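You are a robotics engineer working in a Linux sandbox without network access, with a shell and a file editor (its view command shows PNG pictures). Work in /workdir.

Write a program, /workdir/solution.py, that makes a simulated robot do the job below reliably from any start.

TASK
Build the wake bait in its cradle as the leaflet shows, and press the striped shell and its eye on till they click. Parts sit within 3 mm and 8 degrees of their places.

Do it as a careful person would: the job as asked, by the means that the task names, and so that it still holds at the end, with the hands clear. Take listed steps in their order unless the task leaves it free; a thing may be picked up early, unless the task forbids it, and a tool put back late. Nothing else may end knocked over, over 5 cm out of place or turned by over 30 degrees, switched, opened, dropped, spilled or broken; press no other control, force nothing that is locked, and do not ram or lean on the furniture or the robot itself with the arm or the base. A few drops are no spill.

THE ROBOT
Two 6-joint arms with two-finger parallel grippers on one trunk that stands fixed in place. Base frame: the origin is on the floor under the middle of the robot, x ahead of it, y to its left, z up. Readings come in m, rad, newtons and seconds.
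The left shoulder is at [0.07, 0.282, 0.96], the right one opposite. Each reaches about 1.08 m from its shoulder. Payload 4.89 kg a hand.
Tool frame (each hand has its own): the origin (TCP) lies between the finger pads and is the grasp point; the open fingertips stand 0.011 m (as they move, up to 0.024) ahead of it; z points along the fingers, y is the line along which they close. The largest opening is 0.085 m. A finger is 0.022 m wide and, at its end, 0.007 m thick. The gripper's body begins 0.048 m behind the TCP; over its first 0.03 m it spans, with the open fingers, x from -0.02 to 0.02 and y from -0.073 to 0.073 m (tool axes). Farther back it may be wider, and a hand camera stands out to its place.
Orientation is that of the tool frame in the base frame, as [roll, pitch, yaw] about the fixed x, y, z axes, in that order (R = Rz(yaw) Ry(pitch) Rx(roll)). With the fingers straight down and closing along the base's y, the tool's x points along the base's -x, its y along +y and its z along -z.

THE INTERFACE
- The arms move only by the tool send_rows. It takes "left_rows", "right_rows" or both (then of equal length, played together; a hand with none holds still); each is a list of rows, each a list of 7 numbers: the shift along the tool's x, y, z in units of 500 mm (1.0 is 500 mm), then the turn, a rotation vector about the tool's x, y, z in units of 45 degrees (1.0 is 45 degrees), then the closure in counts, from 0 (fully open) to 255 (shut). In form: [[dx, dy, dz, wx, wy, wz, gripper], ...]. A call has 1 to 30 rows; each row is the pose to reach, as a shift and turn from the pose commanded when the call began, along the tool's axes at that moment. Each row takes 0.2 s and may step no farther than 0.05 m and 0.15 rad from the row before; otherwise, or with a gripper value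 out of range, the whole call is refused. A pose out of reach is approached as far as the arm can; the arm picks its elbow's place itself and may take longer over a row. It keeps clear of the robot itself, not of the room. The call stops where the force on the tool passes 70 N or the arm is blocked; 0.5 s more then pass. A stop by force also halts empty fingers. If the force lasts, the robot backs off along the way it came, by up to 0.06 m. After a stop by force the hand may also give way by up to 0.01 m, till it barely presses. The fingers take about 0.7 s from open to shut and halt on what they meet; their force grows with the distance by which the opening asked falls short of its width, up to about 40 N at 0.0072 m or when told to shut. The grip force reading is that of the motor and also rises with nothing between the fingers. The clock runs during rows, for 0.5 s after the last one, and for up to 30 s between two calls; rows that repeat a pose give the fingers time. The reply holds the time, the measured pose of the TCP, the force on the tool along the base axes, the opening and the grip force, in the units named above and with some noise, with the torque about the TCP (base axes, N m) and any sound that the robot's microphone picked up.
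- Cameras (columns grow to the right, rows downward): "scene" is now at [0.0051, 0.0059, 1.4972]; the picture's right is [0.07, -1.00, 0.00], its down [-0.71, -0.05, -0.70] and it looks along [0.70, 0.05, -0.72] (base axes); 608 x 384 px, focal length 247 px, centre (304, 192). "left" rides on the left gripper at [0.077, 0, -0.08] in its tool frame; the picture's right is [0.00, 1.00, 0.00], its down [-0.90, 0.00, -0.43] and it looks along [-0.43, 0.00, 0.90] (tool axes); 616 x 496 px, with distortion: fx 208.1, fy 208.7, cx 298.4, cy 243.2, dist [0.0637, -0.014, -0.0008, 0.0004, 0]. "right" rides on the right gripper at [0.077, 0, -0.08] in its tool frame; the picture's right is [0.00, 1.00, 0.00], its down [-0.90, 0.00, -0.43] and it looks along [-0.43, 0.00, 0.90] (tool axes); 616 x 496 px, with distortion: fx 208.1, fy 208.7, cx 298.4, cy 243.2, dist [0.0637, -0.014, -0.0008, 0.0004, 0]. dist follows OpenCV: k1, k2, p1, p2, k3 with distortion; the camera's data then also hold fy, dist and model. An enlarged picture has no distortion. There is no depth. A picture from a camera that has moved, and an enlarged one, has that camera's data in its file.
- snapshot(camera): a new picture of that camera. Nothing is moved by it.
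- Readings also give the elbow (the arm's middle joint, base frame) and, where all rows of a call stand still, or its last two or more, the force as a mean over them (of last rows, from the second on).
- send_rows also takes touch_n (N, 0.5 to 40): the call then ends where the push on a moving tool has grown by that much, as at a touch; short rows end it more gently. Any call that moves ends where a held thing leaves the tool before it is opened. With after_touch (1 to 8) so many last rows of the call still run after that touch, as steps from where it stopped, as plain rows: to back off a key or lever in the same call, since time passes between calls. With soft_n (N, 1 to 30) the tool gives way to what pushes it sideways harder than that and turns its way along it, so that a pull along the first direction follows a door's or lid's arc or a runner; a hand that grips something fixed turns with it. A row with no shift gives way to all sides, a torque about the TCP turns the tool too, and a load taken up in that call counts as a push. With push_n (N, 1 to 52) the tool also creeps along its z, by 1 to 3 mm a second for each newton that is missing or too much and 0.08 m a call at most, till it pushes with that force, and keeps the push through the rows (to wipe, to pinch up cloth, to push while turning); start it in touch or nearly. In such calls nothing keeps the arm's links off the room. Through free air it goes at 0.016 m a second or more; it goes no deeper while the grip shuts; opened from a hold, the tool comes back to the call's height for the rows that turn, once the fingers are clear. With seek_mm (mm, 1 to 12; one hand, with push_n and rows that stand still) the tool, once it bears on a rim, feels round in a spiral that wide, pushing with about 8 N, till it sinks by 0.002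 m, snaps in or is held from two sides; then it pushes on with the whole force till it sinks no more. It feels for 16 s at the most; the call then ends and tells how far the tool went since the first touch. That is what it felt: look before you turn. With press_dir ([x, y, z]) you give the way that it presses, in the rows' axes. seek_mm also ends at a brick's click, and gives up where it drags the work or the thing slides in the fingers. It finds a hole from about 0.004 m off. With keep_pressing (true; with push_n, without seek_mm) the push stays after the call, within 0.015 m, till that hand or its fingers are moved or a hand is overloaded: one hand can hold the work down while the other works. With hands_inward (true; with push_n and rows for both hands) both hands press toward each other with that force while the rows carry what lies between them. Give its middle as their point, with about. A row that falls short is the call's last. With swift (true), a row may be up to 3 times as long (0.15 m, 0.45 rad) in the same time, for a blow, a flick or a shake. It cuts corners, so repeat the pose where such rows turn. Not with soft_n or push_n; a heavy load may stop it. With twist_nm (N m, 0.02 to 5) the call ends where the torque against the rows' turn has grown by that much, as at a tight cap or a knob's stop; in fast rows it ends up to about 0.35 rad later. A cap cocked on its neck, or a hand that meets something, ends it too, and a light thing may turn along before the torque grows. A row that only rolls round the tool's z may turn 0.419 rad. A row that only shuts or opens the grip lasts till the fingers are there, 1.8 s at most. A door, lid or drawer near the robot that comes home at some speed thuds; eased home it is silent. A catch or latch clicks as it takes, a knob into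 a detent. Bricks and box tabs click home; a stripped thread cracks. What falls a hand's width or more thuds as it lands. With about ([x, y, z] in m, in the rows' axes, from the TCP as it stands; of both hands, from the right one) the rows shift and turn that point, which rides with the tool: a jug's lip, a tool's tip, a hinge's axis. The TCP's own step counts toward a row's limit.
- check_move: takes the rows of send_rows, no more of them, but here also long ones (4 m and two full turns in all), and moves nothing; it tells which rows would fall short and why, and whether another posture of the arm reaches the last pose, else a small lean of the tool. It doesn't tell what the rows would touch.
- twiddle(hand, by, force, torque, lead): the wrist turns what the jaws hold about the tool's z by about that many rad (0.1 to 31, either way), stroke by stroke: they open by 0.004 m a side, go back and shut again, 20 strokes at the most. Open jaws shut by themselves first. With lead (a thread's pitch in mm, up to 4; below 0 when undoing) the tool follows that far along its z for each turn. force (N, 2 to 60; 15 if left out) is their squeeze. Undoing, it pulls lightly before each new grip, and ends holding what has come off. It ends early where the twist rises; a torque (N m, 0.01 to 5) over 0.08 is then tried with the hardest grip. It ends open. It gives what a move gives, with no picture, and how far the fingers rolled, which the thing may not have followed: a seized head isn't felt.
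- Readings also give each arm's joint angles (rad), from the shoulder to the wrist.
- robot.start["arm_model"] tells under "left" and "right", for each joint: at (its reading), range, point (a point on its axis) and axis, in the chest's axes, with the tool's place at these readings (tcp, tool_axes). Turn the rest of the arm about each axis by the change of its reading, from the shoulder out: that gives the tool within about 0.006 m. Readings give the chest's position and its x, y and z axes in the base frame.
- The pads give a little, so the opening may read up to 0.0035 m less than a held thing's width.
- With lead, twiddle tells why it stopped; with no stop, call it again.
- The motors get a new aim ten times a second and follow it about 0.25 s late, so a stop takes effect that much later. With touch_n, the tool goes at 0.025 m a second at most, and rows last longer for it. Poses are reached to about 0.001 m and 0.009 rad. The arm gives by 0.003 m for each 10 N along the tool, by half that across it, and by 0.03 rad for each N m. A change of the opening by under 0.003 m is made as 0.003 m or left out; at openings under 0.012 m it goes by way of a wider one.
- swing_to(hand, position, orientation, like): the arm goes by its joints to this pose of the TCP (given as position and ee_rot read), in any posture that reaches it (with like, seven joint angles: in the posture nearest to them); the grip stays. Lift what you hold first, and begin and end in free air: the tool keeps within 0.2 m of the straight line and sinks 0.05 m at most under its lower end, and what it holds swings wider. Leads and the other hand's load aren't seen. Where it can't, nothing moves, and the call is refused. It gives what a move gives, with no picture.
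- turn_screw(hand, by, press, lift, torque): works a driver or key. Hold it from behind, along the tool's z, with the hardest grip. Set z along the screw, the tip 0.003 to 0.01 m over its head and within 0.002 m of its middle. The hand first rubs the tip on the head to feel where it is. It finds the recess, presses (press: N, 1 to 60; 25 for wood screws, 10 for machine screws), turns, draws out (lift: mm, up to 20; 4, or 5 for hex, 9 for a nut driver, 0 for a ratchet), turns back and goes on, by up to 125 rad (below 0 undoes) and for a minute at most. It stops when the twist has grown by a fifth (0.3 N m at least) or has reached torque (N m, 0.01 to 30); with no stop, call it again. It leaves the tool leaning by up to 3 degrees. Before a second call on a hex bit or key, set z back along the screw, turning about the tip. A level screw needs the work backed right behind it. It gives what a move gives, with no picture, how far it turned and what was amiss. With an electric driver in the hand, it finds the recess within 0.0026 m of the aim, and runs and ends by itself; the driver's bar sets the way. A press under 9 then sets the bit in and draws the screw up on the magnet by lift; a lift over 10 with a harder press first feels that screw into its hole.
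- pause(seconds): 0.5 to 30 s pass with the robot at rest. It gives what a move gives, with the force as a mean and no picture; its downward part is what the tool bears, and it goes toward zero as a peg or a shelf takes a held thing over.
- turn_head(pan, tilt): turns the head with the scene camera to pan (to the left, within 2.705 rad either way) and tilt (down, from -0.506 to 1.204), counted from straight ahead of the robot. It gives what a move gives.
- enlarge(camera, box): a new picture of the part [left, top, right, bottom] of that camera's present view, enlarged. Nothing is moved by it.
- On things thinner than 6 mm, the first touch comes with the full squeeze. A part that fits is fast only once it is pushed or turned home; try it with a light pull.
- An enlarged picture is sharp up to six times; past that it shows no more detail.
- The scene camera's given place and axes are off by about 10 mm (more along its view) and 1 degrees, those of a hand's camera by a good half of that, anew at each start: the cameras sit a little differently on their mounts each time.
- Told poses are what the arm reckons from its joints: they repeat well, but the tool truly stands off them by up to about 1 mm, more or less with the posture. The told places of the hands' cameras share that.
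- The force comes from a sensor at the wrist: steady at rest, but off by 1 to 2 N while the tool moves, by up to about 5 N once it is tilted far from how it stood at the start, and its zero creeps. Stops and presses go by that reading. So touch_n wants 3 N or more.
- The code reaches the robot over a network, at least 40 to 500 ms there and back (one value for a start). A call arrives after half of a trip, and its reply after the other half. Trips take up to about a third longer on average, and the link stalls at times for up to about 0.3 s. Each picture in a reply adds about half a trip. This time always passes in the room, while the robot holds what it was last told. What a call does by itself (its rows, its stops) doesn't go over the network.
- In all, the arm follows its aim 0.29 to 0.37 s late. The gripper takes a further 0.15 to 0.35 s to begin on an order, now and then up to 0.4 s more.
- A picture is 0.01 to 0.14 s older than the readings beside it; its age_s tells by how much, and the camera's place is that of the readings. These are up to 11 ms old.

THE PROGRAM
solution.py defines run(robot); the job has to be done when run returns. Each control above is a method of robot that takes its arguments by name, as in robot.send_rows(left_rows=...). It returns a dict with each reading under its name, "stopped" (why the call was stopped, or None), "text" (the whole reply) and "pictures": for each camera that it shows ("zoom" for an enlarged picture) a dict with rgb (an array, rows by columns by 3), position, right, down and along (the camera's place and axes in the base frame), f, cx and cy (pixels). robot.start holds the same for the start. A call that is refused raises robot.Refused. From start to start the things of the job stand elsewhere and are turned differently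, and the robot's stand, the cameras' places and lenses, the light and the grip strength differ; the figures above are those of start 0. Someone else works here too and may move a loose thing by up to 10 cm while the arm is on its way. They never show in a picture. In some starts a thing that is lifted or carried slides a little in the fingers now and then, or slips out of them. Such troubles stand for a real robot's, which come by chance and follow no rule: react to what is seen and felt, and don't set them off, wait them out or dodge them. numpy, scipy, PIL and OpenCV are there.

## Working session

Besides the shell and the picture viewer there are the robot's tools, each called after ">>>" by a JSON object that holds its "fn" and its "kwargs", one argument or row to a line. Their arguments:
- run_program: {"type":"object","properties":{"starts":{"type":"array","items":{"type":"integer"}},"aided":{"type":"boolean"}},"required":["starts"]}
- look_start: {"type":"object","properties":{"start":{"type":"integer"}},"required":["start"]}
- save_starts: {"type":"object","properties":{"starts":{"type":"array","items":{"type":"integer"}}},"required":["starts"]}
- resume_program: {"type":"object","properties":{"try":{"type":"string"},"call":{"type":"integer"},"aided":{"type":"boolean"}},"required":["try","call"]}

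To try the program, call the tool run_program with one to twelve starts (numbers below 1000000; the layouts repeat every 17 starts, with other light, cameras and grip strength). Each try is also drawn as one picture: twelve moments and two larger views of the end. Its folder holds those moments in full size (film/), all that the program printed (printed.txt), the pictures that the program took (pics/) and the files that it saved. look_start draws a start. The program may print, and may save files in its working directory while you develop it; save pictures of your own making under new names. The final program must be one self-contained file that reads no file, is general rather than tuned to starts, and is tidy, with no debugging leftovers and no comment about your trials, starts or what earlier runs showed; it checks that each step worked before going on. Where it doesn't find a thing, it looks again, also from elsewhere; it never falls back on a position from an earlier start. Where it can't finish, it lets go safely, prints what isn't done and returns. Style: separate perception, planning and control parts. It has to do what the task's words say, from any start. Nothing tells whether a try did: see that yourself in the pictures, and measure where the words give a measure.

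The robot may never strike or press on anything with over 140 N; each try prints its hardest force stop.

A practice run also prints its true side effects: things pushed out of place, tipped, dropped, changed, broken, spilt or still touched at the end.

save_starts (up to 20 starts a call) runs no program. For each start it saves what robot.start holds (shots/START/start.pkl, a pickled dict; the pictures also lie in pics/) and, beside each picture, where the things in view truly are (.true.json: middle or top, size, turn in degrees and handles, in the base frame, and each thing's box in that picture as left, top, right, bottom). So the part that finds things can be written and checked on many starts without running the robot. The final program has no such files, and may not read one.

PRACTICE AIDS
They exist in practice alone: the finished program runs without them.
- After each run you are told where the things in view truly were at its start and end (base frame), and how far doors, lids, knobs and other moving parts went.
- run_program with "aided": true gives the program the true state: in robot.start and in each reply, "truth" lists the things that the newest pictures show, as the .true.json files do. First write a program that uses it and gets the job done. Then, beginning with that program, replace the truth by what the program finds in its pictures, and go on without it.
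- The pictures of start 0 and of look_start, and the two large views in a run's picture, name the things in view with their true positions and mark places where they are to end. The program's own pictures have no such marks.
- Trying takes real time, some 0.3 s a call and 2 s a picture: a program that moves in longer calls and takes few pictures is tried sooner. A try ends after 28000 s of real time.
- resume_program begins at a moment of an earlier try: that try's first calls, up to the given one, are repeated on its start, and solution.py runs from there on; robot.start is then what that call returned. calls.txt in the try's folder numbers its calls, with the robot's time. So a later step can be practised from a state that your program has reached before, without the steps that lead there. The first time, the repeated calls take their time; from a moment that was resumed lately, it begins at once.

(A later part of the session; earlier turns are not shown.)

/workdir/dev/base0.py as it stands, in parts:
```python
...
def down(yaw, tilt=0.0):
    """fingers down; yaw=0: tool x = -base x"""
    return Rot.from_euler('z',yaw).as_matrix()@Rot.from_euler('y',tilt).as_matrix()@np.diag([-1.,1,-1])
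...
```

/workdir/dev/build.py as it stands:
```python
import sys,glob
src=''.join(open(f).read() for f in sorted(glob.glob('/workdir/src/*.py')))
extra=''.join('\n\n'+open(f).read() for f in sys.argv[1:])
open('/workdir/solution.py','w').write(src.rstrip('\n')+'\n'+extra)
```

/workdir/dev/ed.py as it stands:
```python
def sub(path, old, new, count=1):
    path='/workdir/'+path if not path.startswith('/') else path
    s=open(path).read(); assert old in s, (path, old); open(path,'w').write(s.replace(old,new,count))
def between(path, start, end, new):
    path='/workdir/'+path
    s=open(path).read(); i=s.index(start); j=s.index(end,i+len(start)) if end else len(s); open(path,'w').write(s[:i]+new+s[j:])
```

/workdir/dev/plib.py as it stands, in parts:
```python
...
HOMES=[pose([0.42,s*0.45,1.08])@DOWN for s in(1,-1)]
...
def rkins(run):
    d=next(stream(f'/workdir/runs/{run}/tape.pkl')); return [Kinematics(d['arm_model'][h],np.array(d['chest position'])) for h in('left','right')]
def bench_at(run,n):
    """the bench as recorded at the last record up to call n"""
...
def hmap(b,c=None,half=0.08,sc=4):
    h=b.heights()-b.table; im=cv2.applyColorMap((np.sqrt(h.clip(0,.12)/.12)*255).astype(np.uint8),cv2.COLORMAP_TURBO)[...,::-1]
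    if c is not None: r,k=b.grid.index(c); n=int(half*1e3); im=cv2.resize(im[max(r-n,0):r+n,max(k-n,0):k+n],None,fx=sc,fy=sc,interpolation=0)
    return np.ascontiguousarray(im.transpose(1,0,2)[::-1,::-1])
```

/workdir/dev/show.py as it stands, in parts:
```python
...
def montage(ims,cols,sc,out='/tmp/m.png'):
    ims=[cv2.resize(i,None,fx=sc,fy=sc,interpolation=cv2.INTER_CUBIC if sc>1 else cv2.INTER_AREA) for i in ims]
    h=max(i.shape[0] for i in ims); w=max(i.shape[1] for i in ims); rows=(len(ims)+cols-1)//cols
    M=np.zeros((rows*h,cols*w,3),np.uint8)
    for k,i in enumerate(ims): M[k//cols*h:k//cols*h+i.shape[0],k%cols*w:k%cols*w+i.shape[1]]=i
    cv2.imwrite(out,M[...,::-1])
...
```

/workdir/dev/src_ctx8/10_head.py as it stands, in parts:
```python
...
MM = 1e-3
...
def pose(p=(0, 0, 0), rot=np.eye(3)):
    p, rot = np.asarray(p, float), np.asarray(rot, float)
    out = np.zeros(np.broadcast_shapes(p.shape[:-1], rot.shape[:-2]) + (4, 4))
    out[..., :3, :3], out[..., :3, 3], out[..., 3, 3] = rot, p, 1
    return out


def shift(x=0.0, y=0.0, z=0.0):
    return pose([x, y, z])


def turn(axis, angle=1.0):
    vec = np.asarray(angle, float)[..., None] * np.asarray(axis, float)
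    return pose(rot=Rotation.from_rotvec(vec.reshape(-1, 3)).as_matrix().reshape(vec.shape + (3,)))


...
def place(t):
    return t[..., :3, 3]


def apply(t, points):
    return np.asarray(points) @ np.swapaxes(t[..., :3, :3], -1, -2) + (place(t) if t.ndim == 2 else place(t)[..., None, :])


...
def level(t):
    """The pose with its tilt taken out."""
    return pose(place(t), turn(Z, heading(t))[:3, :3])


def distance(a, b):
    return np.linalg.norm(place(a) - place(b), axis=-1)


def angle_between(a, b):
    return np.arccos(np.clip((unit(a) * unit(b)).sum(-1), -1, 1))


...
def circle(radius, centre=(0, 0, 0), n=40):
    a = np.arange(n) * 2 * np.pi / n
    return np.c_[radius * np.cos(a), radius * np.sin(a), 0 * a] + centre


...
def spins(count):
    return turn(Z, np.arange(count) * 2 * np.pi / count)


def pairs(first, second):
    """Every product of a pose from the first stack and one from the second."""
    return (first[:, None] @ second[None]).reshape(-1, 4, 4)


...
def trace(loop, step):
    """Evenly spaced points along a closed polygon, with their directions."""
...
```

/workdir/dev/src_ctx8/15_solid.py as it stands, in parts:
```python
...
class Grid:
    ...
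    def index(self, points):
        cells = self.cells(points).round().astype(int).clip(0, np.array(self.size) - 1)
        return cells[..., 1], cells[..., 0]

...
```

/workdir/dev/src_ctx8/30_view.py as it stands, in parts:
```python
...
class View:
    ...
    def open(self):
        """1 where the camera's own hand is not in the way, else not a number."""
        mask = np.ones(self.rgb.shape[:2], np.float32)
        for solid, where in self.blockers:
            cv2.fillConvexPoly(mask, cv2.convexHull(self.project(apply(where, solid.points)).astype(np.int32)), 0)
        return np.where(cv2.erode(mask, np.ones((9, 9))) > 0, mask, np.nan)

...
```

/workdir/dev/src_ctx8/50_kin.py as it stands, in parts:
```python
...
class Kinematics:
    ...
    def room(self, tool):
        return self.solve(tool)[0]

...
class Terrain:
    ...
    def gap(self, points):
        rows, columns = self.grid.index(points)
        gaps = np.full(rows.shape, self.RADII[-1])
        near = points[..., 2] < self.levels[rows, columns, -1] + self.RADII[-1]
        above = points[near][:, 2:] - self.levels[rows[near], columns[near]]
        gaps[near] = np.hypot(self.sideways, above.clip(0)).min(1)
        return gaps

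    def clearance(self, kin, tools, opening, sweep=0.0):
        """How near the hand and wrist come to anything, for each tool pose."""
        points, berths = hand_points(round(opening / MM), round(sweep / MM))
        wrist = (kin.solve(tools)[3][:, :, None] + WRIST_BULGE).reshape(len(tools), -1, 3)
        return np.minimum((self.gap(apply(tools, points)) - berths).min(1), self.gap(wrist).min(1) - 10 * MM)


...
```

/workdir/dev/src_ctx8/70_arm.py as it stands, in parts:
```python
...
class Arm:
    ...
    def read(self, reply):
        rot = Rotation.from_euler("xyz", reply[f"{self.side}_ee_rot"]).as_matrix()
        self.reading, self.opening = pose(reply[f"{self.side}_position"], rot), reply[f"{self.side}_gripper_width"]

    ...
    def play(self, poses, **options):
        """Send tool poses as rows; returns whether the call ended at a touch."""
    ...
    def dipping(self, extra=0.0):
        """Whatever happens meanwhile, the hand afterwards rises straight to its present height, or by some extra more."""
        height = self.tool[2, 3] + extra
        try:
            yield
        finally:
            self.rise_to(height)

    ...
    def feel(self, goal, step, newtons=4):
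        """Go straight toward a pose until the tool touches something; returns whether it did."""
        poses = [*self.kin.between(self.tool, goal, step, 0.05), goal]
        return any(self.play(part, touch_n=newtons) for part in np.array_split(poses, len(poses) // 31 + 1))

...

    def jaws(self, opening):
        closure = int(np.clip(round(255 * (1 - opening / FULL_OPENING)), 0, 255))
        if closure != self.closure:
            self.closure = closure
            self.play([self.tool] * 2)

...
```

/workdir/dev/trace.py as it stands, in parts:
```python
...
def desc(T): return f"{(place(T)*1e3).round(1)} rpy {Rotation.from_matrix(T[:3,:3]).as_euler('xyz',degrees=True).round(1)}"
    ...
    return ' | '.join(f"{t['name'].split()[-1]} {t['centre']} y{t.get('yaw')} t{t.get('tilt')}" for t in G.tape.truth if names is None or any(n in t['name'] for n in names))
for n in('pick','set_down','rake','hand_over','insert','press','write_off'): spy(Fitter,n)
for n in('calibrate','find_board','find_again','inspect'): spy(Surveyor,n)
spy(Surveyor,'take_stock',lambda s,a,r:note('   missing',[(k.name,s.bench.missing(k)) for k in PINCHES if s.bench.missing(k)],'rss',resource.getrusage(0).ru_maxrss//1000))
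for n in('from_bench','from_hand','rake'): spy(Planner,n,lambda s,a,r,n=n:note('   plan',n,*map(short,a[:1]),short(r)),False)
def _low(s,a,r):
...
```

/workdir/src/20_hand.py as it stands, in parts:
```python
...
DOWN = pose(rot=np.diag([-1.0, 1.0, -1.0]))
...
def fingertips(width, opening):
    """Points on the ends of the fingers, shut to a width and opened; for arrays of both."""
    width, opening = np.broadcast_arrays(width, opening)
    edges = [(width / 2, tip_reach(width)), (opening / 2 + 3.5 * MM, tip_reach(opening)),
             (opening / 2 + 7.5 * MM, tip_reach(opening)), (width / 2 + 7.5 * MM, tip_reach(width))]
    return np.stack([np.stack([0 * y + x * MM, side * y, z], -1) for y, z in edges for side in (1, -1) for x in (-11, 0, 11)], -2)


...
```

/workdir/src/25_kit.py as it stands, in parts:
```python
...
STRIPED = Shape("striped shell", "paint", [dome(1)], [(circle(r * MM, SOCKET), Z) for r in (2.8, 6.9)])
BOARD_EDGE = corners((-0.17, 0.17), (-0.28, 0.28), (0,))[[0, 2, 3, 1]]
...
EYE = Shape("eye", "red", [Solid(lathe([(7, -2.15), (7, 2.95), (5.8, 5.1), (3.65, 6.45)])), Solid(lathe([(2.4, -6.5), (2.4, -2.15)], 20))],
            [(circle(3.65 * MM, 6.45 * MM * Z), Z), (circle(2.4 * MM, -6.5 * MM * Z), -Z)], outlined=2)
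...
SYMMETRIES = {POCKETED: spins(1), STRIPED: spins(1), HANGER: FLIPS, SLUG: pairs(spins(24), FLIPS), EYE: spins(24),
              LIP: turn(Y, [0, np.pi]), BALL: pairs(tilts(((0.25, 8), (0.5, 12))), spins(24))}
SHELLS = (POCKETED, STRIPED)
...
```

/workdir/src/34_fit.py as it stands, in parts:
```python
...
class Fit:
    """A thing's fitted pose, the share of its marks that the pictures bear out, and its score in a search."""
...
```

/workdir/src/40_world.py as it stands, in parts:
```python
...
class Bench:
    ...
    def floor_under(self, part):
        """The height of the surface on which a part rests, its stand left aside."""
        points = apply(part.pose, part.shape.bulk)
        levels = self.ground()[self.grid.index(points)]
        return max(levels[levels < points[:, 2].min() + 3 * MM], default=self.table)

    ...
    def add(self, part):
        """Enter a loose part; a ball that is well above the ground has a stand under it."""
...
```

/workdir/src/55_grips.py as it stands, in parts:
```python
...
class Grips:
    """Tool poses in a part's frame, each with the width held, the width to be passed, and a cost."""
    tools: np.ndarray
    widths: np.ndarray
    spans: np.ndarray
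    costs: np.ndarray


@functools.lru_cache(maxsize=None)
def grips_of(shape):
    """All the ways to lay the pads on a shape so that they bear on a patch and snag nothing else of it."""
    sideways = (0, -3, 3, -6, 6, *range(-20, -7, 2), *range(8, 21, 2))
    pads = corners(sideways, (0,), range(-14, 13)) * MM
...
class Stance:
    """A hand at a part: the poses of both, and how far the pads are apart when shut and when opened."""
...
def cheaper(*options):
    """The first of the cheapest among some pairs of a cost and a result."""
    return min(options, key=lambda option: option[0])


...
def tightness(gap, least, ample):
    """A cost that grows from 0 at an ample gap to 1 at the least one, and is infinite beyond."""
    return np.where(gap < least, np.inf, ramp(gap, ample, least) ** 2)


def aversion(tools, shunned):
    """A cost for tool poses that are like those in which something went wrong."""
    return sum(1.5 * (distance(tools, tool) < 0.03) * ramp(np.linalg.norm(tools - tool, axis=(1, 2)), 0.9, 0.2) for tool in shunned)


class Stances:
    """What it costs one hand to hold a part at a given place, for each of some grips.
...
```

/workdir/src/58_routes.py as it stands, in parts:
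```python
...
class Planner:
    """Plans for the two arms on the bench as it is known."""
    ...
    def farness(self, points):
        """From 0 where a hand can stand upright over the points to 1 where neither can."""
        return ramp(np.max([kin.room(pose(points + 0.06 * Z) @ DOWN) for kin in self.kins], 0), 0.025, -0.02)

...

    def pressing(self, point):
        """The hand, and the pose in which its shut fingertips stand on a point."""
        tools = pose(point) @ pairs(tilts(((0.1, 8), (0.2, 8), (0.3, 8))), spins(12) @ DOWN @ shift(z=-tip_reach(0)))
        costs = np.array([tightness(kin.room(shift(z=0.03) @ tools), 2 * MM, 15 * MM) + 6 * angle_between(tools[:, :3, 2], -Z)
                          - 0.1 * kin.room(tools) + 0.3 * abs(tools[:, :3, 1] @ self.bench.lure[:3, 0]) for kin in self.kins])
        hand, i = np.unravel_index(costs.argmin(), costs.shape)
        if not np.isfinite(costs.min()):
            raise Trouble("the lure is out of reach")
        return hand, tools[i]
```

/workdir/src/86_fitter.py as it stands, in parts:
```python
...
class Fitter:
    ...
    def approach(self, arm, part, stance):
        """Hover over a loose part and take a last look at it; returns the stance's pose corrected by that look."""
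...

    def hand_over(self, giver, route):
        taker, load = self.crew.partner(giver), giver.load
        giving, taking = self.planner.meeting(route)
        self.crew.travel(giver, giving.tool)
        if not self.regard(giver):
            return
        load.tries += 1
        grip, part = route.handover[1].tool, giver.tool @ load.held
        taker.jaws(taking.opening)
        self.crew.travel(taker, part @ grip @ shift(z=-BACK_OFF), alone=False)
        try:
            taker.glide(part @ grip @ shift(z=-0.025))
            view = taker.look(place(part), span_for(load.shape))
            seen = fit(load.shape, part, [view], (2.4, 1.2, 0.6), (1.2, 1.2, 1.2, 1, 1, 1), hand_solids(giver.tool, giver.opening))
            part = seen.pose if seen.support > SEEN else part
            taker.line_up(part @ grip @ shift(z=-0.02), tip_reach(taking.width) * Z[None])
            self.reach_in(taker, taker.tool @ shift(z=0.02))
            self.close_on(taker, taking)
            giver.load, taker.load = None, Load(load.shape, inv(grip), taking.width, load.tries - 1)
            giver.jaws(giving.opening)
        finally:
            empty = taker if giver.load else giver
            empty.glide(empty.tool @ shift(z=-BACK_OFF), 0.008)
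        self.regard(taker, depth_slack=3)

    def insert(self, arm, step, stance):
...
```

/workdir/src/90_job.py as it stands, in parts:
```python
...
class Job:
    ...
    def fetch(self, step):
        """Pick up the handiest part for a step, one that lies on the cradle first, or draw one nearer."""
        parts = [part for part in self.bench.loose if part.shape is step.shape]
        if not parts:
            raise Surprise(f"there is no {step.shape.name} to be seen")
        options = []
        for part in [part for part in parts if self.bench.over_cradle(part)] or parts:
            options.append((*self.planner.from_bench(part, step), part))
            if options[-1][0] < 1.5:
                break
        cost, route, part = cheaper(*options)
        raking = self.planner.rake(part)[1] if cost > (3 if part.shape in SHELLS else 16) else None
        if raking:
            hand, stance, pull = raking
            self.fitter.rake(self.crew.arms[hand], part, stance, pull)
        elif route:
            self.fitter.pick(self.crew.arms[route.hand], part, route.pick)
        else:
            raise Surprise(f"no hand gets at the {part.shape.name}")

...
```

```bash
cd /workdir; awk '/BUILT striped/{f=1} f' runs/029_start5/trace.txt | cut -c1-200 | grep -v jaws | head -90; grep -B12 -A25 "pocketed shell is not" runs/029_start9/trace.txt | cut -c1-200
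```

```text
[ 515   152] BUILT striped shell
[ 515   152] press <striped shell>
[ 520   152]    lower touch True F [0.0, 0.0, 0.6] tip z 17.4
[ 521   152]    push (10,) [-0.5, 0.7, 9.4] z 17.3
[ 522   152]    push (16,) [-0.4, 1.9, 16.3] z 17.3
[ 523   152]    heard snap
[ 523   152]    push (24,) [-0.9, 2.2, 23.8] z 16.4
[ 525   154]    plan from_bench eye@[ 726. -128.  756.] (7.18 route[L pick(lean 0/0 yaw -87 w14 o25)])
[ 525   154] pick left eye@[ 726. -128.  756.] (lean 0/0 yaw -87 w14 o25)
[ 529   154]    fit approach eye 0.93 moved [ 0.33 -0.5  -0.02] TRUE e1.1 t90
[ 534   154]    in hand eye 0.99 [-3.2 -0.6 22.5] rpy [-179.3   89.6 -179.2] change [-0.31 -0.58  0.02] [-0.   0.4  0.2] TRUE e1.1 t90
[ 534   155]    plan from_hand 0 route[L]
[ 534   155] set_down left
[ 535   156]    heard thud
[ 535   156]    STOPPED stopped in row 8 (left hand): the held thing left the tool; the commanded pose is now the measured one
[ 535   156] !! set_down Slip a part slipped out of the left hand
[ 535   156] write_off left
[ 535   156] find_again eye@[821.  -4. 772.]
[ 542   156]    fit confirm eye 0.06 moved [0.1 0.2 0.4] rpy [1.1 0.1 0.1] false
[ 542   158]    close [821.  -4. 772.] eye nothing
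[ 542   158] take_stock
[ 575   162]    large cradle 0.85 [785.8  73.1 763.7] rpy [-0.2  0.  89.7]
[ 575   168]    hints e0.46 e0.06 e0.09
[ 581   170]    close [753. -69. 755.] eye 0.49/0.95=0.470 [753.9 -68.  754.9] rpy [ 39.4 -21.5  -5.5] TRUE e1.4 t44
[ 581   170]    missing [] rss 656
[ 581   171]    plan from_bench eye@[754. -68. 755.] (inf None)
[ 581   173]    plan rake eye@[754. -68. 755.] (inf None)
[ 581   173] !! no hand gets at the eye
[ 581   173] take_stock
[ 615   178]    large cradle 0.84 [785.6  73.  763.8] rpy [  0.1   0.  -90.3]
[ 615   183]    hints e0.45 e0.07
[ 615   183]    missing [] rss 656
[ 615   184]    plan from_bench eye@[754. -68. 756.] (9.76 route[L pick(lean 22/10 yaw -100 w14 o20)])
[ 615   184] pick left eye@[754. -68. 756.] (lean 22/10 yaw -100 w14 o20)
[ 619   184]    fit approach eye 0.95 moved [-1.4  -0.46 -0.18] TRUE e1.7 t44
[ 624   185]    in hand eye 0.78 [-6.2 -0.6 24.2] rpy [-175.    20.2   16. ] change [-0.15 -0.55  0.34] [-0.6  0.8  0.2] TRUE e1.7 t45
[ 624   185]    plan from_hand 0 route[L]
[ 624   185] set_down left
[ 627   186]    lower touch True F [0.7, 0.0, 1.3] part-seat [ 36.56  97.72 -49.81]
[ 629   186] find_again eye@[893.  98. 756.]
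[ 636   186]    fit confirm eye 0.92 moved [ 1.3  0.4 -2.3] rpy [-0.6 -1.2 -1.2] TRUE e1.3 t44
[ 636   187]    plan from_bench eye@[895.  97. 756.] (2.32 route[L pick(lean -13/0 yaw -52 w14 o25) put(lean 27/0 yaw 13 w14 o18)])
[ 636   187] pick left eye@[895.  97. 756.] (lean -13/0 yaw -52 w14 o25)
[ 640   188]    fit approach eye 0.99 moved [ 0.53 -0.2   0.2 ] TRUE e1.9 t44
[ 645   188]    in hand eye 0.98 [-8.6 -0.6 22.8] rpy [ 179.1   31.  -180. ] change [-0.06 -0.59 -0.11] [ 0.7 -1.   0.5] TRUE e1.6 t44
[ 645   188]    plan from_hand 0 route[L put(lean 28/0 yaw 14 w14 o18)]
[ 645   188] insert left <eye> (lean 28/0 yaw 14 w14 o18)
[ 647   189]    in hand eye 0.98 [-8.5 -0.5 22.7] rpy [ 179.1   31.5 -179.9] change [ 0.02  0.04 -0.08] [ 0.  -0.5  0. ] TRUE e1.1 t2
[ 648   189]    fit refit_base striped shell 0.78 moved [-1.1 -0.7  0.1] rpy [0.1 0.1 0.2] 
[ 649   189]    fit refit_base socket 0.00 moved [ 0. -0.  0.] rpy [-0.  0. -0.] 
[ 649   189] !! insert Surprise the striped shell is not where it was
[ 649   189] set_down left
[ 651   189]    lower touch True F [1.2, 1.0, 0.5] part-seat [ 35.09  97.73 -48.66]
[ 653   189] take_stock
[ 685   193]    large cradle 0.85 [785.6  74.1 763.2] rpy [-0.2 -0.  89.7]
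[ 685   197]    hints e0.50
[ 691   199]    close [892.  97. 757.] eye 0.59/0.99=0.583 [893.4  98.9 755.4] rpy [-0.1 -0.6 -0.9] TRUE e1.6 t0
[ 691   199]    missing [] rss 656
[ 691   200]    plan from_bench eye@[893.  99. 756.] (0.52 route[L pick(lean 0/0 yaw -10 w14 o25) put(lean -2/0 yaw 0 w14 o18)])
[ 691   200] pick left eye@[893.  99. 756.] (lean 0/0 yaw -10 w14 o25)
[ 695   200]    fit approach eye 1.00 moved [-0.33 -0.64  0.16] TRUE e1.3 t0
[ 700   201]    in hand eye 0.99 [ 0.5 -0.6 23.6] rpy [180.    0.2 180. ] change [-0.08 -0.55  0.11] [ 0.  -0.2 -0. ] TRUE e1.6 t0
[ 700   201]    plan from_hand 0 route[L put(lean -2/0 yaw 0 w14 o18)]
[ 700   201] insert left <eye> (lean -2/0 yaw 0 w14 o18)
[ 702   201]    in hand eye 1.00 [ 0.5 -0.6 23.5] rpy [179.8   0.  179.9] change [ 0.04 -0.02 -0.03] [ 0.2  0.2 -0. ] TRUE e1.1 t2
[ 703   201]    fit refit_base striped shell 0.86 moved [-0.1 -0.9 -0. ] rpy [ 0.7 -0.1 -0.4] 
[ 704   201]    fit refit_base socket 0.68 moved [-0.  0.  0.] rpy [ 0.  0. -0.] 
[ 711   201]    lower touch True F [-0.1, -0.1, 1.2] part-seat [0.05 0.68 0.33]
[ 714   201]    fit sits eye 1.00 moved [-1.  -0.3  0.6] rpy [ 0.3 -1.7 -0. ] TRUE e1.4 t2
[ 714   201] BUILT eye
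[ 714   201] press <eye>
[ 718   202]    lower touch True F [0.2, -0.3, 1.4] tip z 25.5
[ 719   202]    heard snap
[ 719   202]    push (10,) [1.5, 2.5, 9.0] z 23.8
[ 722   202] end clock 1433.8
[ 177   100]    fit approach pocketed shell 0.89 moved [ 0.89  0.14 -0.59] 
[ 180   100]    jaws 45.2 -> 52.4
[ 181   100]    STOPPED stopped in row 6 (left hand): the held thing left the tool; the commanded pose is now the measured one
[ 181   100] !! pick Slip a part slipped out of the left hand
[ 181   100] write_off left
[ 181   100] find_again pocketed shell@[934. 237. 767.]
[ 188   101]    fit confirm pocketed shell 0.18 moved [-1.  -0.6 -0.1] rpy [1.1 1.  0.6] 
[ 188   102]    large pocketed shell 0.91 [929.  239.2 769.2] rpy [  1.5  -0.1 -55.1]
[ 188   102]    plan from_bench pocketed shell@[929. 239. 769.] (0.87 route[L pick(lean 12/-1 yaw 124 w53 o64) put(lean 11/0 yaw 89 w53 o57)])
[ 188   102] pick left pocketed shell@[929. 239. 769.] (lean 12/-1 yaw 124 w53 o64)
[ 189   102]    jaws 63.6 -> 63.6
[ 192   102]    fit approach pocketed shell 0.04 moved [-0.02  0.15 -0.  ] 
[ 192   102] !! pick Trouble the pocketed shell is not where it was
[ 192   102] find_again pocketed shell@[929. 239. 769.]
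[ 199   103]    fit confirm pocketed shell 0.04 moved [-0.2 -0.9 -0.4] rpy [ 1.2 -0.3 -0.2] 
[ 199   104]    large pocketed shell 0.85 [898.8 177.7 769.3] rpy [ -3.7   0.  -58.9]
[ 199   104]    plan from_bench pocketed shell@[899. 178. 769.] (0.32 route[L pick(lean 0/-3 yaw -58 w53 o64) put(lean 0/0 yaw -90 w53 o57)])
[ 199   104] pick left pocketed shell@[899. 178. 769.] (lean 0/-3 yaw -58 w53 o64)
[ 200   104]    jaws 63.8 -> 64.4
[ 203   104]    fit approach pocketed shell 0.88 moved [ 0.65  0.15 -1.01] 
[ 206   104]    jaws 45.2 -> 52.4
[ 208   105]    in hand pocketed shell 0.89 [-8.1  0.3 12.3] rpy [-179.4    0.1 -180. ] change [-0.31  0.3   0.31] [-0.6 -0.1  0. ] TRUE e10.4 t1
[ 208   105]    plan from_hand 0 route[L put(lean 0/0 yaw -90 w53 o57)]
[ 208   105] insert left <pocketed shell> (lean 0/0 yaw -90 w53 o57)
[ 210   106]    in hand pocketed shell 0.90 [-8.3  0.3 12.3] rpy [-179.     0.2 -180. ] change [-0.12 -0.04  0.09] [-0.4 -0.1  0. ] TRUE e9.6 t1
[ 211   106]    fit refit_base cradle 1.00 moved [ 1.3  1.4 -0. ] rpy [-0.   0.  -0.1] 
[ 214   106]    lower touch True F [-0.3, -0.2, 0.6] part-seat [0.07 0.13 0.6 ]
[ 215   106]    jaws 56.8 -> 56.8
[ 217   106]    fit sits pocketed shell 0.90 moved [-0.3 -0.4  1.2] rpy [0.5 0.1 0.1] 
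[ 217   106] BUILT pocketed shell
[ 217   107]    plan from_bench hanger@[ 841. -126.  758.] (0.66 route[R pick(lean 10/0 yaw 110 w10 o21) put(lean 10/0 yaw -89 w10 o14)])
[ 217   107] pick right hanger@[ 841. -126.  758.] (lean 10/0 yaw 110 w10 o21)
[ 218   107]    jaws 21.0 -> 20.8
[ 221   107]    fit approach hanger 0.91 moved [ 0.26 -0.06  0.09] TRUE e1.5 t0
[ 224   107]    jaws 4.5 -> 10.0
[ 226   108]    in hand hanger 0.97 [-0.2 -0.  26. ] rpy [179.  -10.9   0.8] change [-0.04 -0.03 -0.26] [-1.  -0.9  0.6] TRUE e1.3 t1
[ 226   108]    plan from_hand 1 route[R put(lean 10/0 yaw -89 w10 o14)]
[ 226   108] insert right <nose hanger> (lean 10/0 yaw -89 w10 o14)
```

```bash
cd /workdir; cp -r src dev/src_ctx9; cat dev/ed.py dev/replay.py dev/mc.py; sed -n 508,516p runs/029_start3/calls.txt | cut -c1-200
```

```text
def sub(path, old, new, count=1):
    path='/workdir/'+path if not path.startswith('/') else path
    s=open(path).read(); assert old in s, (path, old); open(path,'w').write(s.replace(old,new,count))
def between(path, start, end, new):
    path='/workdir/'+path
    s=open(path).read(); i=s.index(start); j=s.index(end,i+len(start)) if end else len(s); open(path,'w').write(s[:i]+new+s[j:])
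"""python3 -i dev/replay.py RUN [UPTO]: replays a tape offline through solution.py"""
import sys,os
os.makedirs('/tmp/replay',exist_ok=True); os.chdir('/tmp/replay')
import glob
exec(''.join(open(f).read() for f in sorted(glob.glob('/workdir/src/*.py'))+['/workdir/dev/trace.py']))
sys.path.insert(0,'/workdir/dev')
from show import montage,bright
def overlay(view,items,sc=1,step=1e-3,blockers=()):
    im=cv2.resize(bright(view.rgb),None,fx=sc,fy=sc,interpolation=cv2.INTER_CUBIC)
    for shape,at in items:
        m=marks(shape,at,view,step,blockers)
        for u,k in zip(view.project(apply(at,m.points)),m.kind): cv2.circle(im,tuple(((u+.5)*sc*16-8).astype(int)),12,[(0,255,255),(255,0,255),(0,255,0)][k],-1,cv2.LINE_AA,4)
    return im
def replay(name,upto=10**9):
    Job.finish=lambda s:None
    try: run(None,f'/workdir/runs/{name}/tape.pkl',upto)
    except EndOfTape as e: print('END OF TAPE',e)
if __name__=='__main__' and len(sys.argv)>1 and not globals().get('NOAUTO'): replay(sys.argv[1],int(sys.argv[2]) if len(sys.argv)>2 else 10**9)
"""Monte Carlo: which random resting places can be picked"""
exec(open('/workdir/dev/plib.py').read())
import warnings; warnings.simplefilter('ignore')
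def rests(shape):
    hull=Solid(np.vstack([b.points for b in shape.bodies]))
    if shape is HANGER: return [np.eye(4),turn(X,np.pi/2),turn(X,np.pi/2),turn(Y,0.33)]
    if shape is SLUG: return [np.eye(4),turn(X,np.pi/2),turn(X,np.pi/2)]
    if shape is EYE: return [turn(X,np.pi),turn(X,np.pi/2),turn(X,0.75)]
    if shape is LIP: return [turn(Y,np.pi/2),turn(Y,-np.pi/2)]
    return [np.eye(4)]
STEPOF={HANGER:'rear belly hanger',SLUG:'middle slug',BALL:'front ball',LIP:'diving lip',EYE:'eye'}
def samples(run,shape,count,seed):
    rng=np.random.default_rng(seed); st=STEP[STEPOF[shape]]
    n=next(int(l[1:5]) for l in open(f'/workdir/runs/{run}/trace.txt') if 'insert' in l and f'<{st.name}>' in l)
    b=bench_at(run,n); H=b.heights(); G=b.ground(); k=0
    while k<count:
        xy=apply(b.board,rng.uniform(-1,1,3)*[0.19,0.32,0]); R=turn(Z,rng.uniform(0,6.3))@rests(shape)[rng.integers(len(rests(shape)))]
        floor=G[b.grid.index(xy)]; at=shift(*xy[:2],floor-lowest(shape,R))@R; m=b.under(shape,at)
        if abs(H[m]-floor).max()>1e-3: continue
        p=Fit(shape,at,1); b.add(p); yield b,p,st; b.loose.remove(p); k+=1
def liftable(P,p,daring):
    return min(best_of(S.bounds+S.grips.costs,lambda i:(S.best(i)[0]+S.grips.costs[i],None))[0] for S in P.picks(p,p,daring).values())
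if __name__=='__main__' and not globals().get('NOAUTO'):
    ims=[]
    for shape in (HANGER,SLUG,BALL,LIP,EYE):
        res=collections.Counter()
        for run in ('028_start0','028_start8','028_start7'):
            K=rkins(run)
            for b,p,st in samples(run,shape,int(sys.argv[1]),1):
                P=Planner(K,HOMES,b); out='none'
                for d in range(4 if b.hemmed_in(p) else 1):
                    if liftable(P,p,d)<9: out=d; break
                if out=='none':
                    if P.rake(p)[1]: out='rake'
                    im=cv2.resize(hmap(b,place(p.pose),0.06,1),(240,240),interpolation=0); cv2.putText(im,f'{out} {p.pose[0,3]:.2f}',(3,18),0,0.6,(255,255,255),2); ims.append(im)
                res[out]+=1
        print(shape.name,dict(res),flush=True)
    montage(ims[:48],8,1)
508 1081.9 s send_rows
509 1082.1 s enlarge
510 1084.5 s send_rows
511 1084.7 s enlarge
512 1087.8 s send_rows
513 1087.9 s enlarge
514 1094.2 s send_rows
515 1099.1 s send_rows
516 1101.3 s send_rows
```

```bash
cd /workdir; cat > /tmp/e.py <<'E'
import sys; sys.path.insert(0,'/workdir/dev')
from ed import *
sub('src/58_routes.py','''    def pressing(self, point):''','''    def slides(self, part, terrain):
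        """Level moves that would bring a part into the open and into easy reach, and their costs."""
        bench, bulk, middle = self.bench, apply(part.pose, part.shape.bulk[::3]), place(part.pose)
        moves = np.vstack([circle(length * MM, n=24) for length in (14, 20, 28, 40, 60, 90, 130)]) @ level(part.pose)[:3, :3].T
        snags = (terrain.gap(bulk + np.multiply.outer(np.linspace(0, 1, 10), moves)[:, :, None]) == 0).sum(2)
        core = (bulk[np.linalg.norm(bulk - middle, axis=1) < 0.04] + moves[:, None]) * [1, 1, 0] + terrain.floor * Z
        borne = (bench.flat[bench.grid.index(core)] > terrain.floor - MM).mean(1)
        costs = (3 * tightness(terrain.gap(core).min(1), 3 * MM, 25 * MM) + 2 * tightness(borne, 0.55, 1)
                 + 3 * self.farness(middle + moves) + 10 * np.linalg.norm(moves, axis=1))
        off_table = (middle + moves)[:, 0] < min(middle[0], apply(bench.board, BOARD_EDGE)[:, 0].min())
        return moves, np.where((snags.max(0) > snags[0]) | off_table, np.inf, costs)

    def drag(self, part):
        """The cost, and the hand, its stance on top of a part that cannot be gripped, and the move by which it slides the part."""
        terrain, best = self.terrain(min(self.bench.floor_under(part), self.bench.board[2, 3]), part), (np.inf, None)
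        width, count = (35 * MM, 2) if part.shape in SHELLS else (0.0, 12)
        body = apply(part.pose, part.shape.solids[0].points)
        top = np.r_[(place(part.pose) if part.shape in SHELLS else body.mean(0))[:2], body[:, 2].max()]
        tools = pose(rot=level(part.pose)[:3, :3]) @ pairs(spins(count), turn(Y, np.radians(np.arange(-20, 41, 10)))) @ DOWN
        tips = apply(tools, fingertips(width, width))
        tools = pose(top - np.average(tips, 1, np.exp(-tips[..., 2:] / MM) + 0 * tips)) @ tools
        moves, move_costs = self.slides(part, terrain)
        for move, cost in sorted(zip(moves, move_costs), key=lambda each: each[1]):
            ways = pose(np.linspace(0, move, 5) - 2 * MM * Z)[:, None] @ tools
            for hand, kin in enumerate(self.kins) if cost < best[0] else ():
                gaps = terrain.clearance(kin, ways.reshape(-1, 4, 4), width).reshape(5, -1).min(0)
                costs = (cost + tightness(kin.room(shift(z=0.03) @ ways).min(0), 2 * MM, 15 * MM) + tightness(gaps, 0.4 * MM, 5 * MM)
                         + 2 * angle_between(tools[:, :3, 2], -Z) + aversion(tools, self.shunned))
                best = cheaper(best, (costs.min(), (hand, Stance(tools[costs.argmin()], part.pose, width, max(width, 0.04)), move)))
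        return best

    def pressing(self, point):''')
sub('src/86_fitter.py','''    def hand_over(self''','''    def drag(self, arm, part, stance, move):
        """Slide a part along under the fingertips."""
        goal = self.approach(arm, part, stance)
        arm.jaws(stance.width)
        with arm.dipping(7 * MM):
            if arm.feel(shift(z=-6 * MM) @ goal, MM) and distance(arm.tool, goal) < 6 * MM:
                part.pose = pose(move) @ part.pose
                arm.wipe(move, 5)

    def hand_over(self''')
sub('src/70_arm.py','''    def jaws(self''','''    def wipe(self, move, newtons):
        """Make a level move while pressing down."""
        way = self.kin.between(self.tool, pose(move) @ self.tool, 5 * MM, 0.1)
        self.play([self.tool, *way, way[-1]], push_n=newtons, press_dir=(-self.reading[2, :3]).tolist())

    def jaws(self''')
sub('src/90_job.py','''        elif route:
            self.fitter.pick''','''        elif not route and (dragging := self.planner.drag(part)[1]):
            hand, stance, move = dragging
            self.fitter.drag(self.crew.arms[hand], part, stance, move)
        elif route:
            self.fitter.pick''')
sub('dev/trace.py',"('pick','set_down','rake',","('pick','set_down','rake','drag',")
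sub('dev/trace.py',"'from_hand','rake')","'from_hand','rake','drag')")
E
python3 /tmp/e.py; cat > /tmp/a.py <<'E'
exec(open('/workdir/dev/plib.py').read())
run='029_start3'; b=bench_at(run,513); P=Planner(rkins(run),HOMES,b)
b.loose=[p for p in b.loose if p.shape is not STRIPED]; p=Fit(STRIPED,pose([.6283,.05,.7473])@turn(Z,np.radians(92.9)),1); b.add(p)
t=time.time(); c,r=P.drag(p); print(c,r[0],desc(r[1].tool),r[2]*1e3,time.time()-t, desc(b.board))
run='029_start5'; b=bench_at(run,581); P=Planner(rkins(run),HOMES,b)
p=Fit(EYE,pose([.7539,-.068,.7549],Rotation.from_euler('xyz',[39.4,-21.5,-5.5],degrees=True).as_matrix()),1); b.add(p)
t=time.time(); c,r=P.drag(p); print(c,r[0],desc(r[1].tool),r[2]*1e3,time.time()-t)
montage([hmap(b,place(p.pose),0.08,4)],1,1)
E
python3 /tmp/a.py
```

```text
Traceback (most recent call last):
  File "/tmp/a.py", line 4, in <module>
    t=time.time(); c,r=P.drag(p); print(c,r[0],desc(r[1].tool),r[2]*1e3,time.time()-t, desc(b.board))
                                          ~^^^
TypeError: 'NoneType' object is not subscriptable
```

View /tmp/m.png

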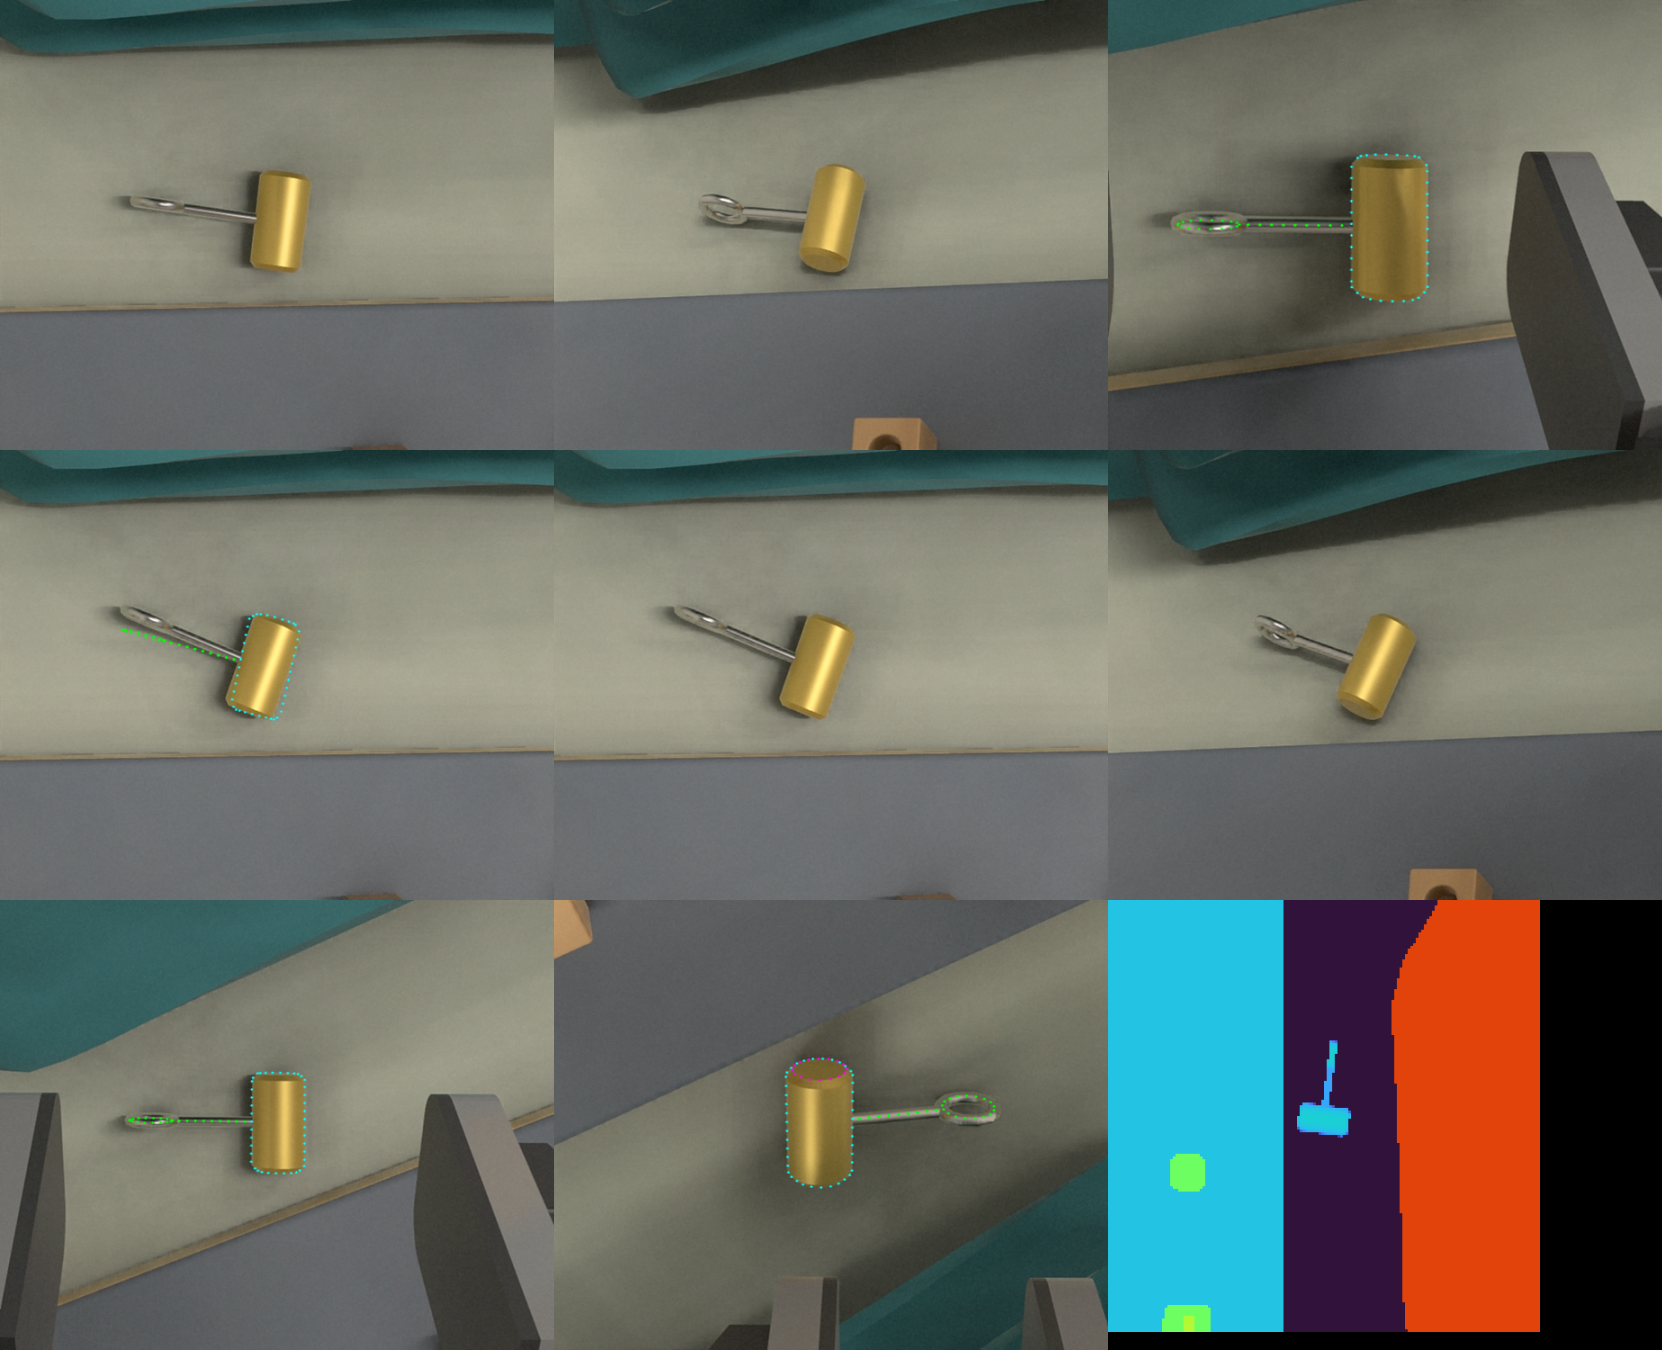

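```bash
cd /workdir; cat > /tmp/a.py <<'E'
exec(open('/workdir/dev/plib.py').read())
run='029_start3'; b=bench_at(run,513); P=Planner(rkins(run),HOMES,b)
b.loose=[p for p in b.loose if p.shape is not STRIPED]; p=Fit(STRIPED,pose([.6283,.05,.7473])@turn(Z,np.radians(92.9)),1); b.add(p)
T=P.terrain(b.floor_under(p),p); m,c=P.slides(p,T); print(desc(b.board),desc(b.cradle),b.floor_under(p)); print(c.reshape(-1,24))
montage([hmap(b,place(p.pose),0.2,2)],1,1)
E
python3 /tmp/a.py
```

```text
[796.4  24.  749.2] rpy [   0.     0.  -179.9] [715.8  52.6 765.3] rpy [ 0.   0.  90.6] 0.7491793
[[inf inf inf inf inf inf inf inf inf inf inf inf inf inf inf inf inf inf inf inf inf inf inf inf]
 [inf inf inf inf inf inf inf inf inf inf inf inf inf inf inf inf inf inf inf inf inf inf inf inf]
 [inf inf inf inf inf inf inf inf inf inf inf inf inf inf inf inf inf inf inf inf inf inf inf inf]
 [inf inf inf inf inf inf inf inf inf inf inf inf inf inf inf inf inf inf inf inf inf inf inf inf]
 [inf inf inf inf inf inf inf inf inf inf inf inf inf inf inf inf inf inf inf inf inf inf inf inf]
 [inf inf inf inf inf inf inf inf inf inf inf inf inf inf inf inf inf inf inf inf inf inf inf inf]
 [inf inf inf inf inf inf inf inf inf inf inf inf inf inf inf inf inf inf inf inf inf inf inf inf]]
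```

View /tmp/m.png

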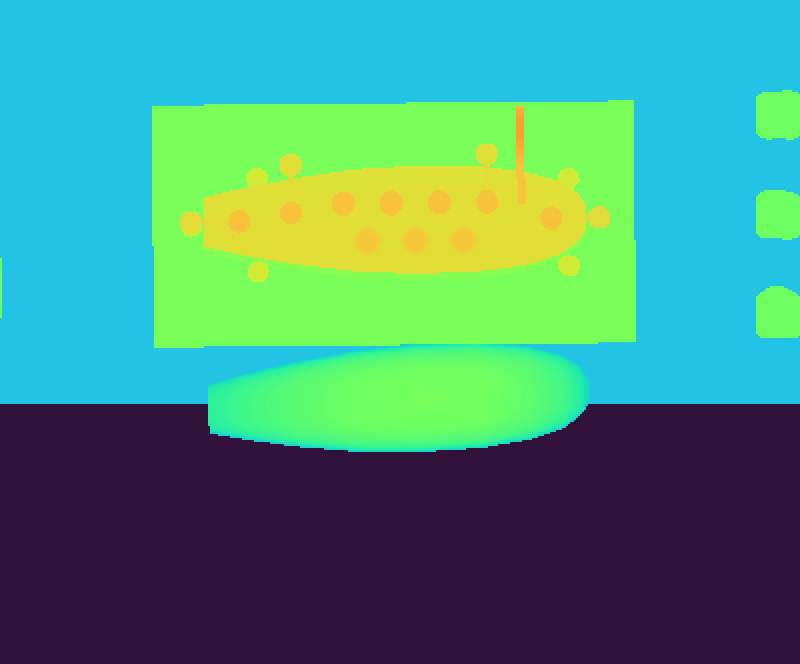

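```bash
cd /workdir; cat > /tmp/e.py <<'E'
import sys; sys.path.insert(0,'/workdir/dev')
from ed import *
between('src/58_routes.py','    def slides(self','    def drag(self','''    def slides(self, part, terrain):
        """Level moves after which a part could be gripped, and their costs."""
        bench, bulk, grips = self.bench, apply(part.pose, part.shape.bulk[::3]), grips_of(part.shape)
        moves = np.vstack([circle(length * MM, n=24) for length in (14, 22, 34, 50, 70, 100, 135)]) @ level(part.pose)[:3, :3].T
        ways = bulk + np.multiply.outer(np.linspace(0, 1, 12), moves)[:, :, None]
        snags = (terrain.gap(ways) == 0).sum(2)
        borne = (bench.flat[bench.grid.index(ways)] > terrain.floor - MM).mean(2)
        forward = ways[-1, ..., 0].min(1) < min(bulk[:, 0].min() - 2 * MM, apply(bench.board, BOARD_EDGE)[:, 0].min())
        costs = 2 * (1 - borne[-1]) + 12 * np.linalg.norm(moves, axis=1)
        costs[(snags.max(0) > snags[0]) | (borne[-1] < 0.8 * borne[0]) | forward] = np.inf
        few = grips.some(np.flatnonzero(grips.costs < 3), 6000 // len(SYMMETRIES[part.shape]))
        for i in np.flatnonzero(np.isfinite(costs)):
            costs[i] += min((Stances(kin, terrain, part.shape, pose(moves[i]) @ part.pose, few, (18 * MM,)).bounds + few.costs).min()
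                            for kin in self.kins)
        return moves, costs

''')
sub('src/55_grips.py','''    costs: np.ndarray

''','''    costs: np.ndarray

    def some(self, indices, count):
        """An even sample of the grips with these indices."""
        return Grips(*(column[indices[::len(indices) // count + 1]] for column in vars(self).values()))

''')
E
python3 /tmp/e.py; cat > /tmp/a.py <<'E'
exec(open('/workdir/dev/plib.py').read())
run='029_start3'; b=bench_at(run,513); P=Planner(rkins(run),HOMES,b)
b.loose=[p for p in b.loose if p.shape is not STRIPED]; p=Fit(STRIPED,pose([.6283,.05,.7473])@turn(Z,np.radians(92.9)),1); b.add(p)
T=P.terrain(b.floor_under(p),p); m,c=P.slides(p,T);print(c.reshape(-1,24))
t=time.time(); c,r=P.drag(p); print(c,r and (r[0],desc(r[1].tool),r[2]*1e3),time.time()-t)
run='029_start5'; b=bench_at(run,581); P=Planner(rkins(run),HOMES,b)
p=Fit(EYE,pose([.7539,-.068,.7549],Rotation.from_euler('xyz',[39.4,-21.5,-5.5],degrees=True).as_matrix()),1); b.add(p)
t=time.time(); c,r=P.drag(p); print(c,r and (r[0],desc(r[1].tool),r[2]*1e3),time.time()-t)
montage([hmap(b,place(p.pose),0.08,4)],1,1)
E
python3 /tmp/a.py
```

```text
[[inf inf inf inf inf inf inf inf inf inf inf inf inf inf inf inf inf inf inf inf inf inf inf inf]
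 [inf inf inf inf inf inf inf inf inf inf inf inf inf inf inf inf inf inf inf inf inf inf inf inf]
 [inf inf inf inf inf inf inf inf inf inf inf inf inf inf inf inf inf inf inf inf inf inf inf inf]
 [inf inf inf inf inf inf inf inf inf inf inf inf inf inf inf inf inf inf inf inf inf inf inf inf]
 [inf inf inf inf inf inf inf inf inf inf inf inf inf inf inf inf inf inf inf inf inf inf inf inf]
 [inf inf inf inf inf inf inf inf inf inf inf inf inf inf inf inf inf inf inf inf inf inf inf inf]
 [inf inf inf inf inf inf inf inf inf inf inf inf inf inf inf inf inf inf inf inf inf inf inf inf]]
inf None 0.16710877418518066
1.2548939643195633 (0, '[752.9 -69.9 787.1] rpy [180.    0.   30.7]', array([-48.45,  12.36,   0.  ])) 1.5440106391906738
```

View /tmp/m.png

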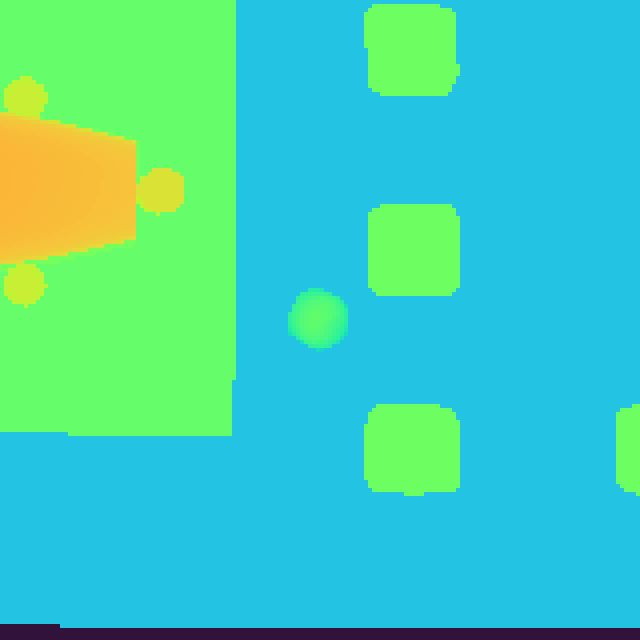

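```bash
cd /workdir; cat > /tmp/e.py <<'E'
import sys; sys.path.insert(0,'/workdir/dev')
from ed import *
between('src/58_routes.py','        moves = np.vstack([circle(length * MM, n=24) for length in (14','        few = grips','''        moves = np.vstack([circle(length * MM, n=24) for length in (14, 22, 34, 50, 70, 100, 135)]) @ bench.cradle[:3, :3].T
        ways = bulk + np.multiply.outer(np.linspace(0, 1, 12), moves)[:, :, None]
        snagged = (terrain.gap(ways) == 0).mean(2)
        overhang = (bench.flat[bench.grid.index(ways[-1])] < terrain.floor - MM).mean(1)
        brink = min(part.pose[0, 3] - 2 * MM, apply(bench.board, BOARD_EDGE)[:, 0].min() - 5 * MM)
        costs = 4 * overhang + 12 * np.linalg.norm(moves, axis=1) + 30 * (snagged.max(0) - snagged[0])
        costs[(snagged.max(0) > snagged[0] + 0.04) | (part.pose[0, 3] + moves[:, 0] < brink)] = np.inf
''')
E
python3 /tmp/e.py; python3 /tmp/a.py
```

```text
[[ inf  inf  inf  inf  inf  inf  inf  inf  inf  inf  inf  inf  inf  inf  inf  inf  inf  inf  inf  inf  inf  inf  inf  inf]
 [ inf  inf  inf  inf  inf  inf  inf  inf  inf  inf  inf  inf  inf  inf  inf  inf  inf  inf  inf  inf  inf  inf  inf  inf]
 [ inf  inf  inf  inf  inf  inf  inf  inf  inf  inf  inf  inf  inf  inf  inf  inf  inf  inf  inf  inf  inf  inf  inf  inf]
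 [ inf  inf  inf  inf  inf  inf  inf  inf  inf  inf  inf  inf  inf  inf  inf  inf  inf  inf  inf  inf  inf  inf  inf  inf]
 [ inf  inf  inf  inf  inf  inf  inf  inf  inf  inf  inf  inf  inf  inf  inf  inf  inf  inf  inf  inf  inf  inf  inf  inf]
 [ inf  inf  inf  inf  inf  inf  inf  inf  inf  inf  inf  inf  inf  inf  inf  inf  inf  inf  inf  inf  inf  inf  inf  inf]
 [6.12  inf  inf  inf  inf  inf  inf  inf  inf  inf  inf  inf 5.43  inf  inf  inf  inf  inf  inf  inf  inf  inf  inf  inf]]
6.004957102385386 (0, '[628.3  50.  787.9] rpy [-180.     0.   -87.1]', array([   1.34, -134.99,    0.  ])) 0.5562925338745117
1.2335899631886145 (0, '[752.9 -69.9 787.1] rpy [180.    0.  -59.3]', array([-32.8 ,   8.96,   0.  ])) 1.4637818336486816
```

```bash
cd /workdir; python3 dev/build.py dev/trace.py dev/record.py; echo "029_start3 513" > dev/resume.txt
```

```text
(no output)
```

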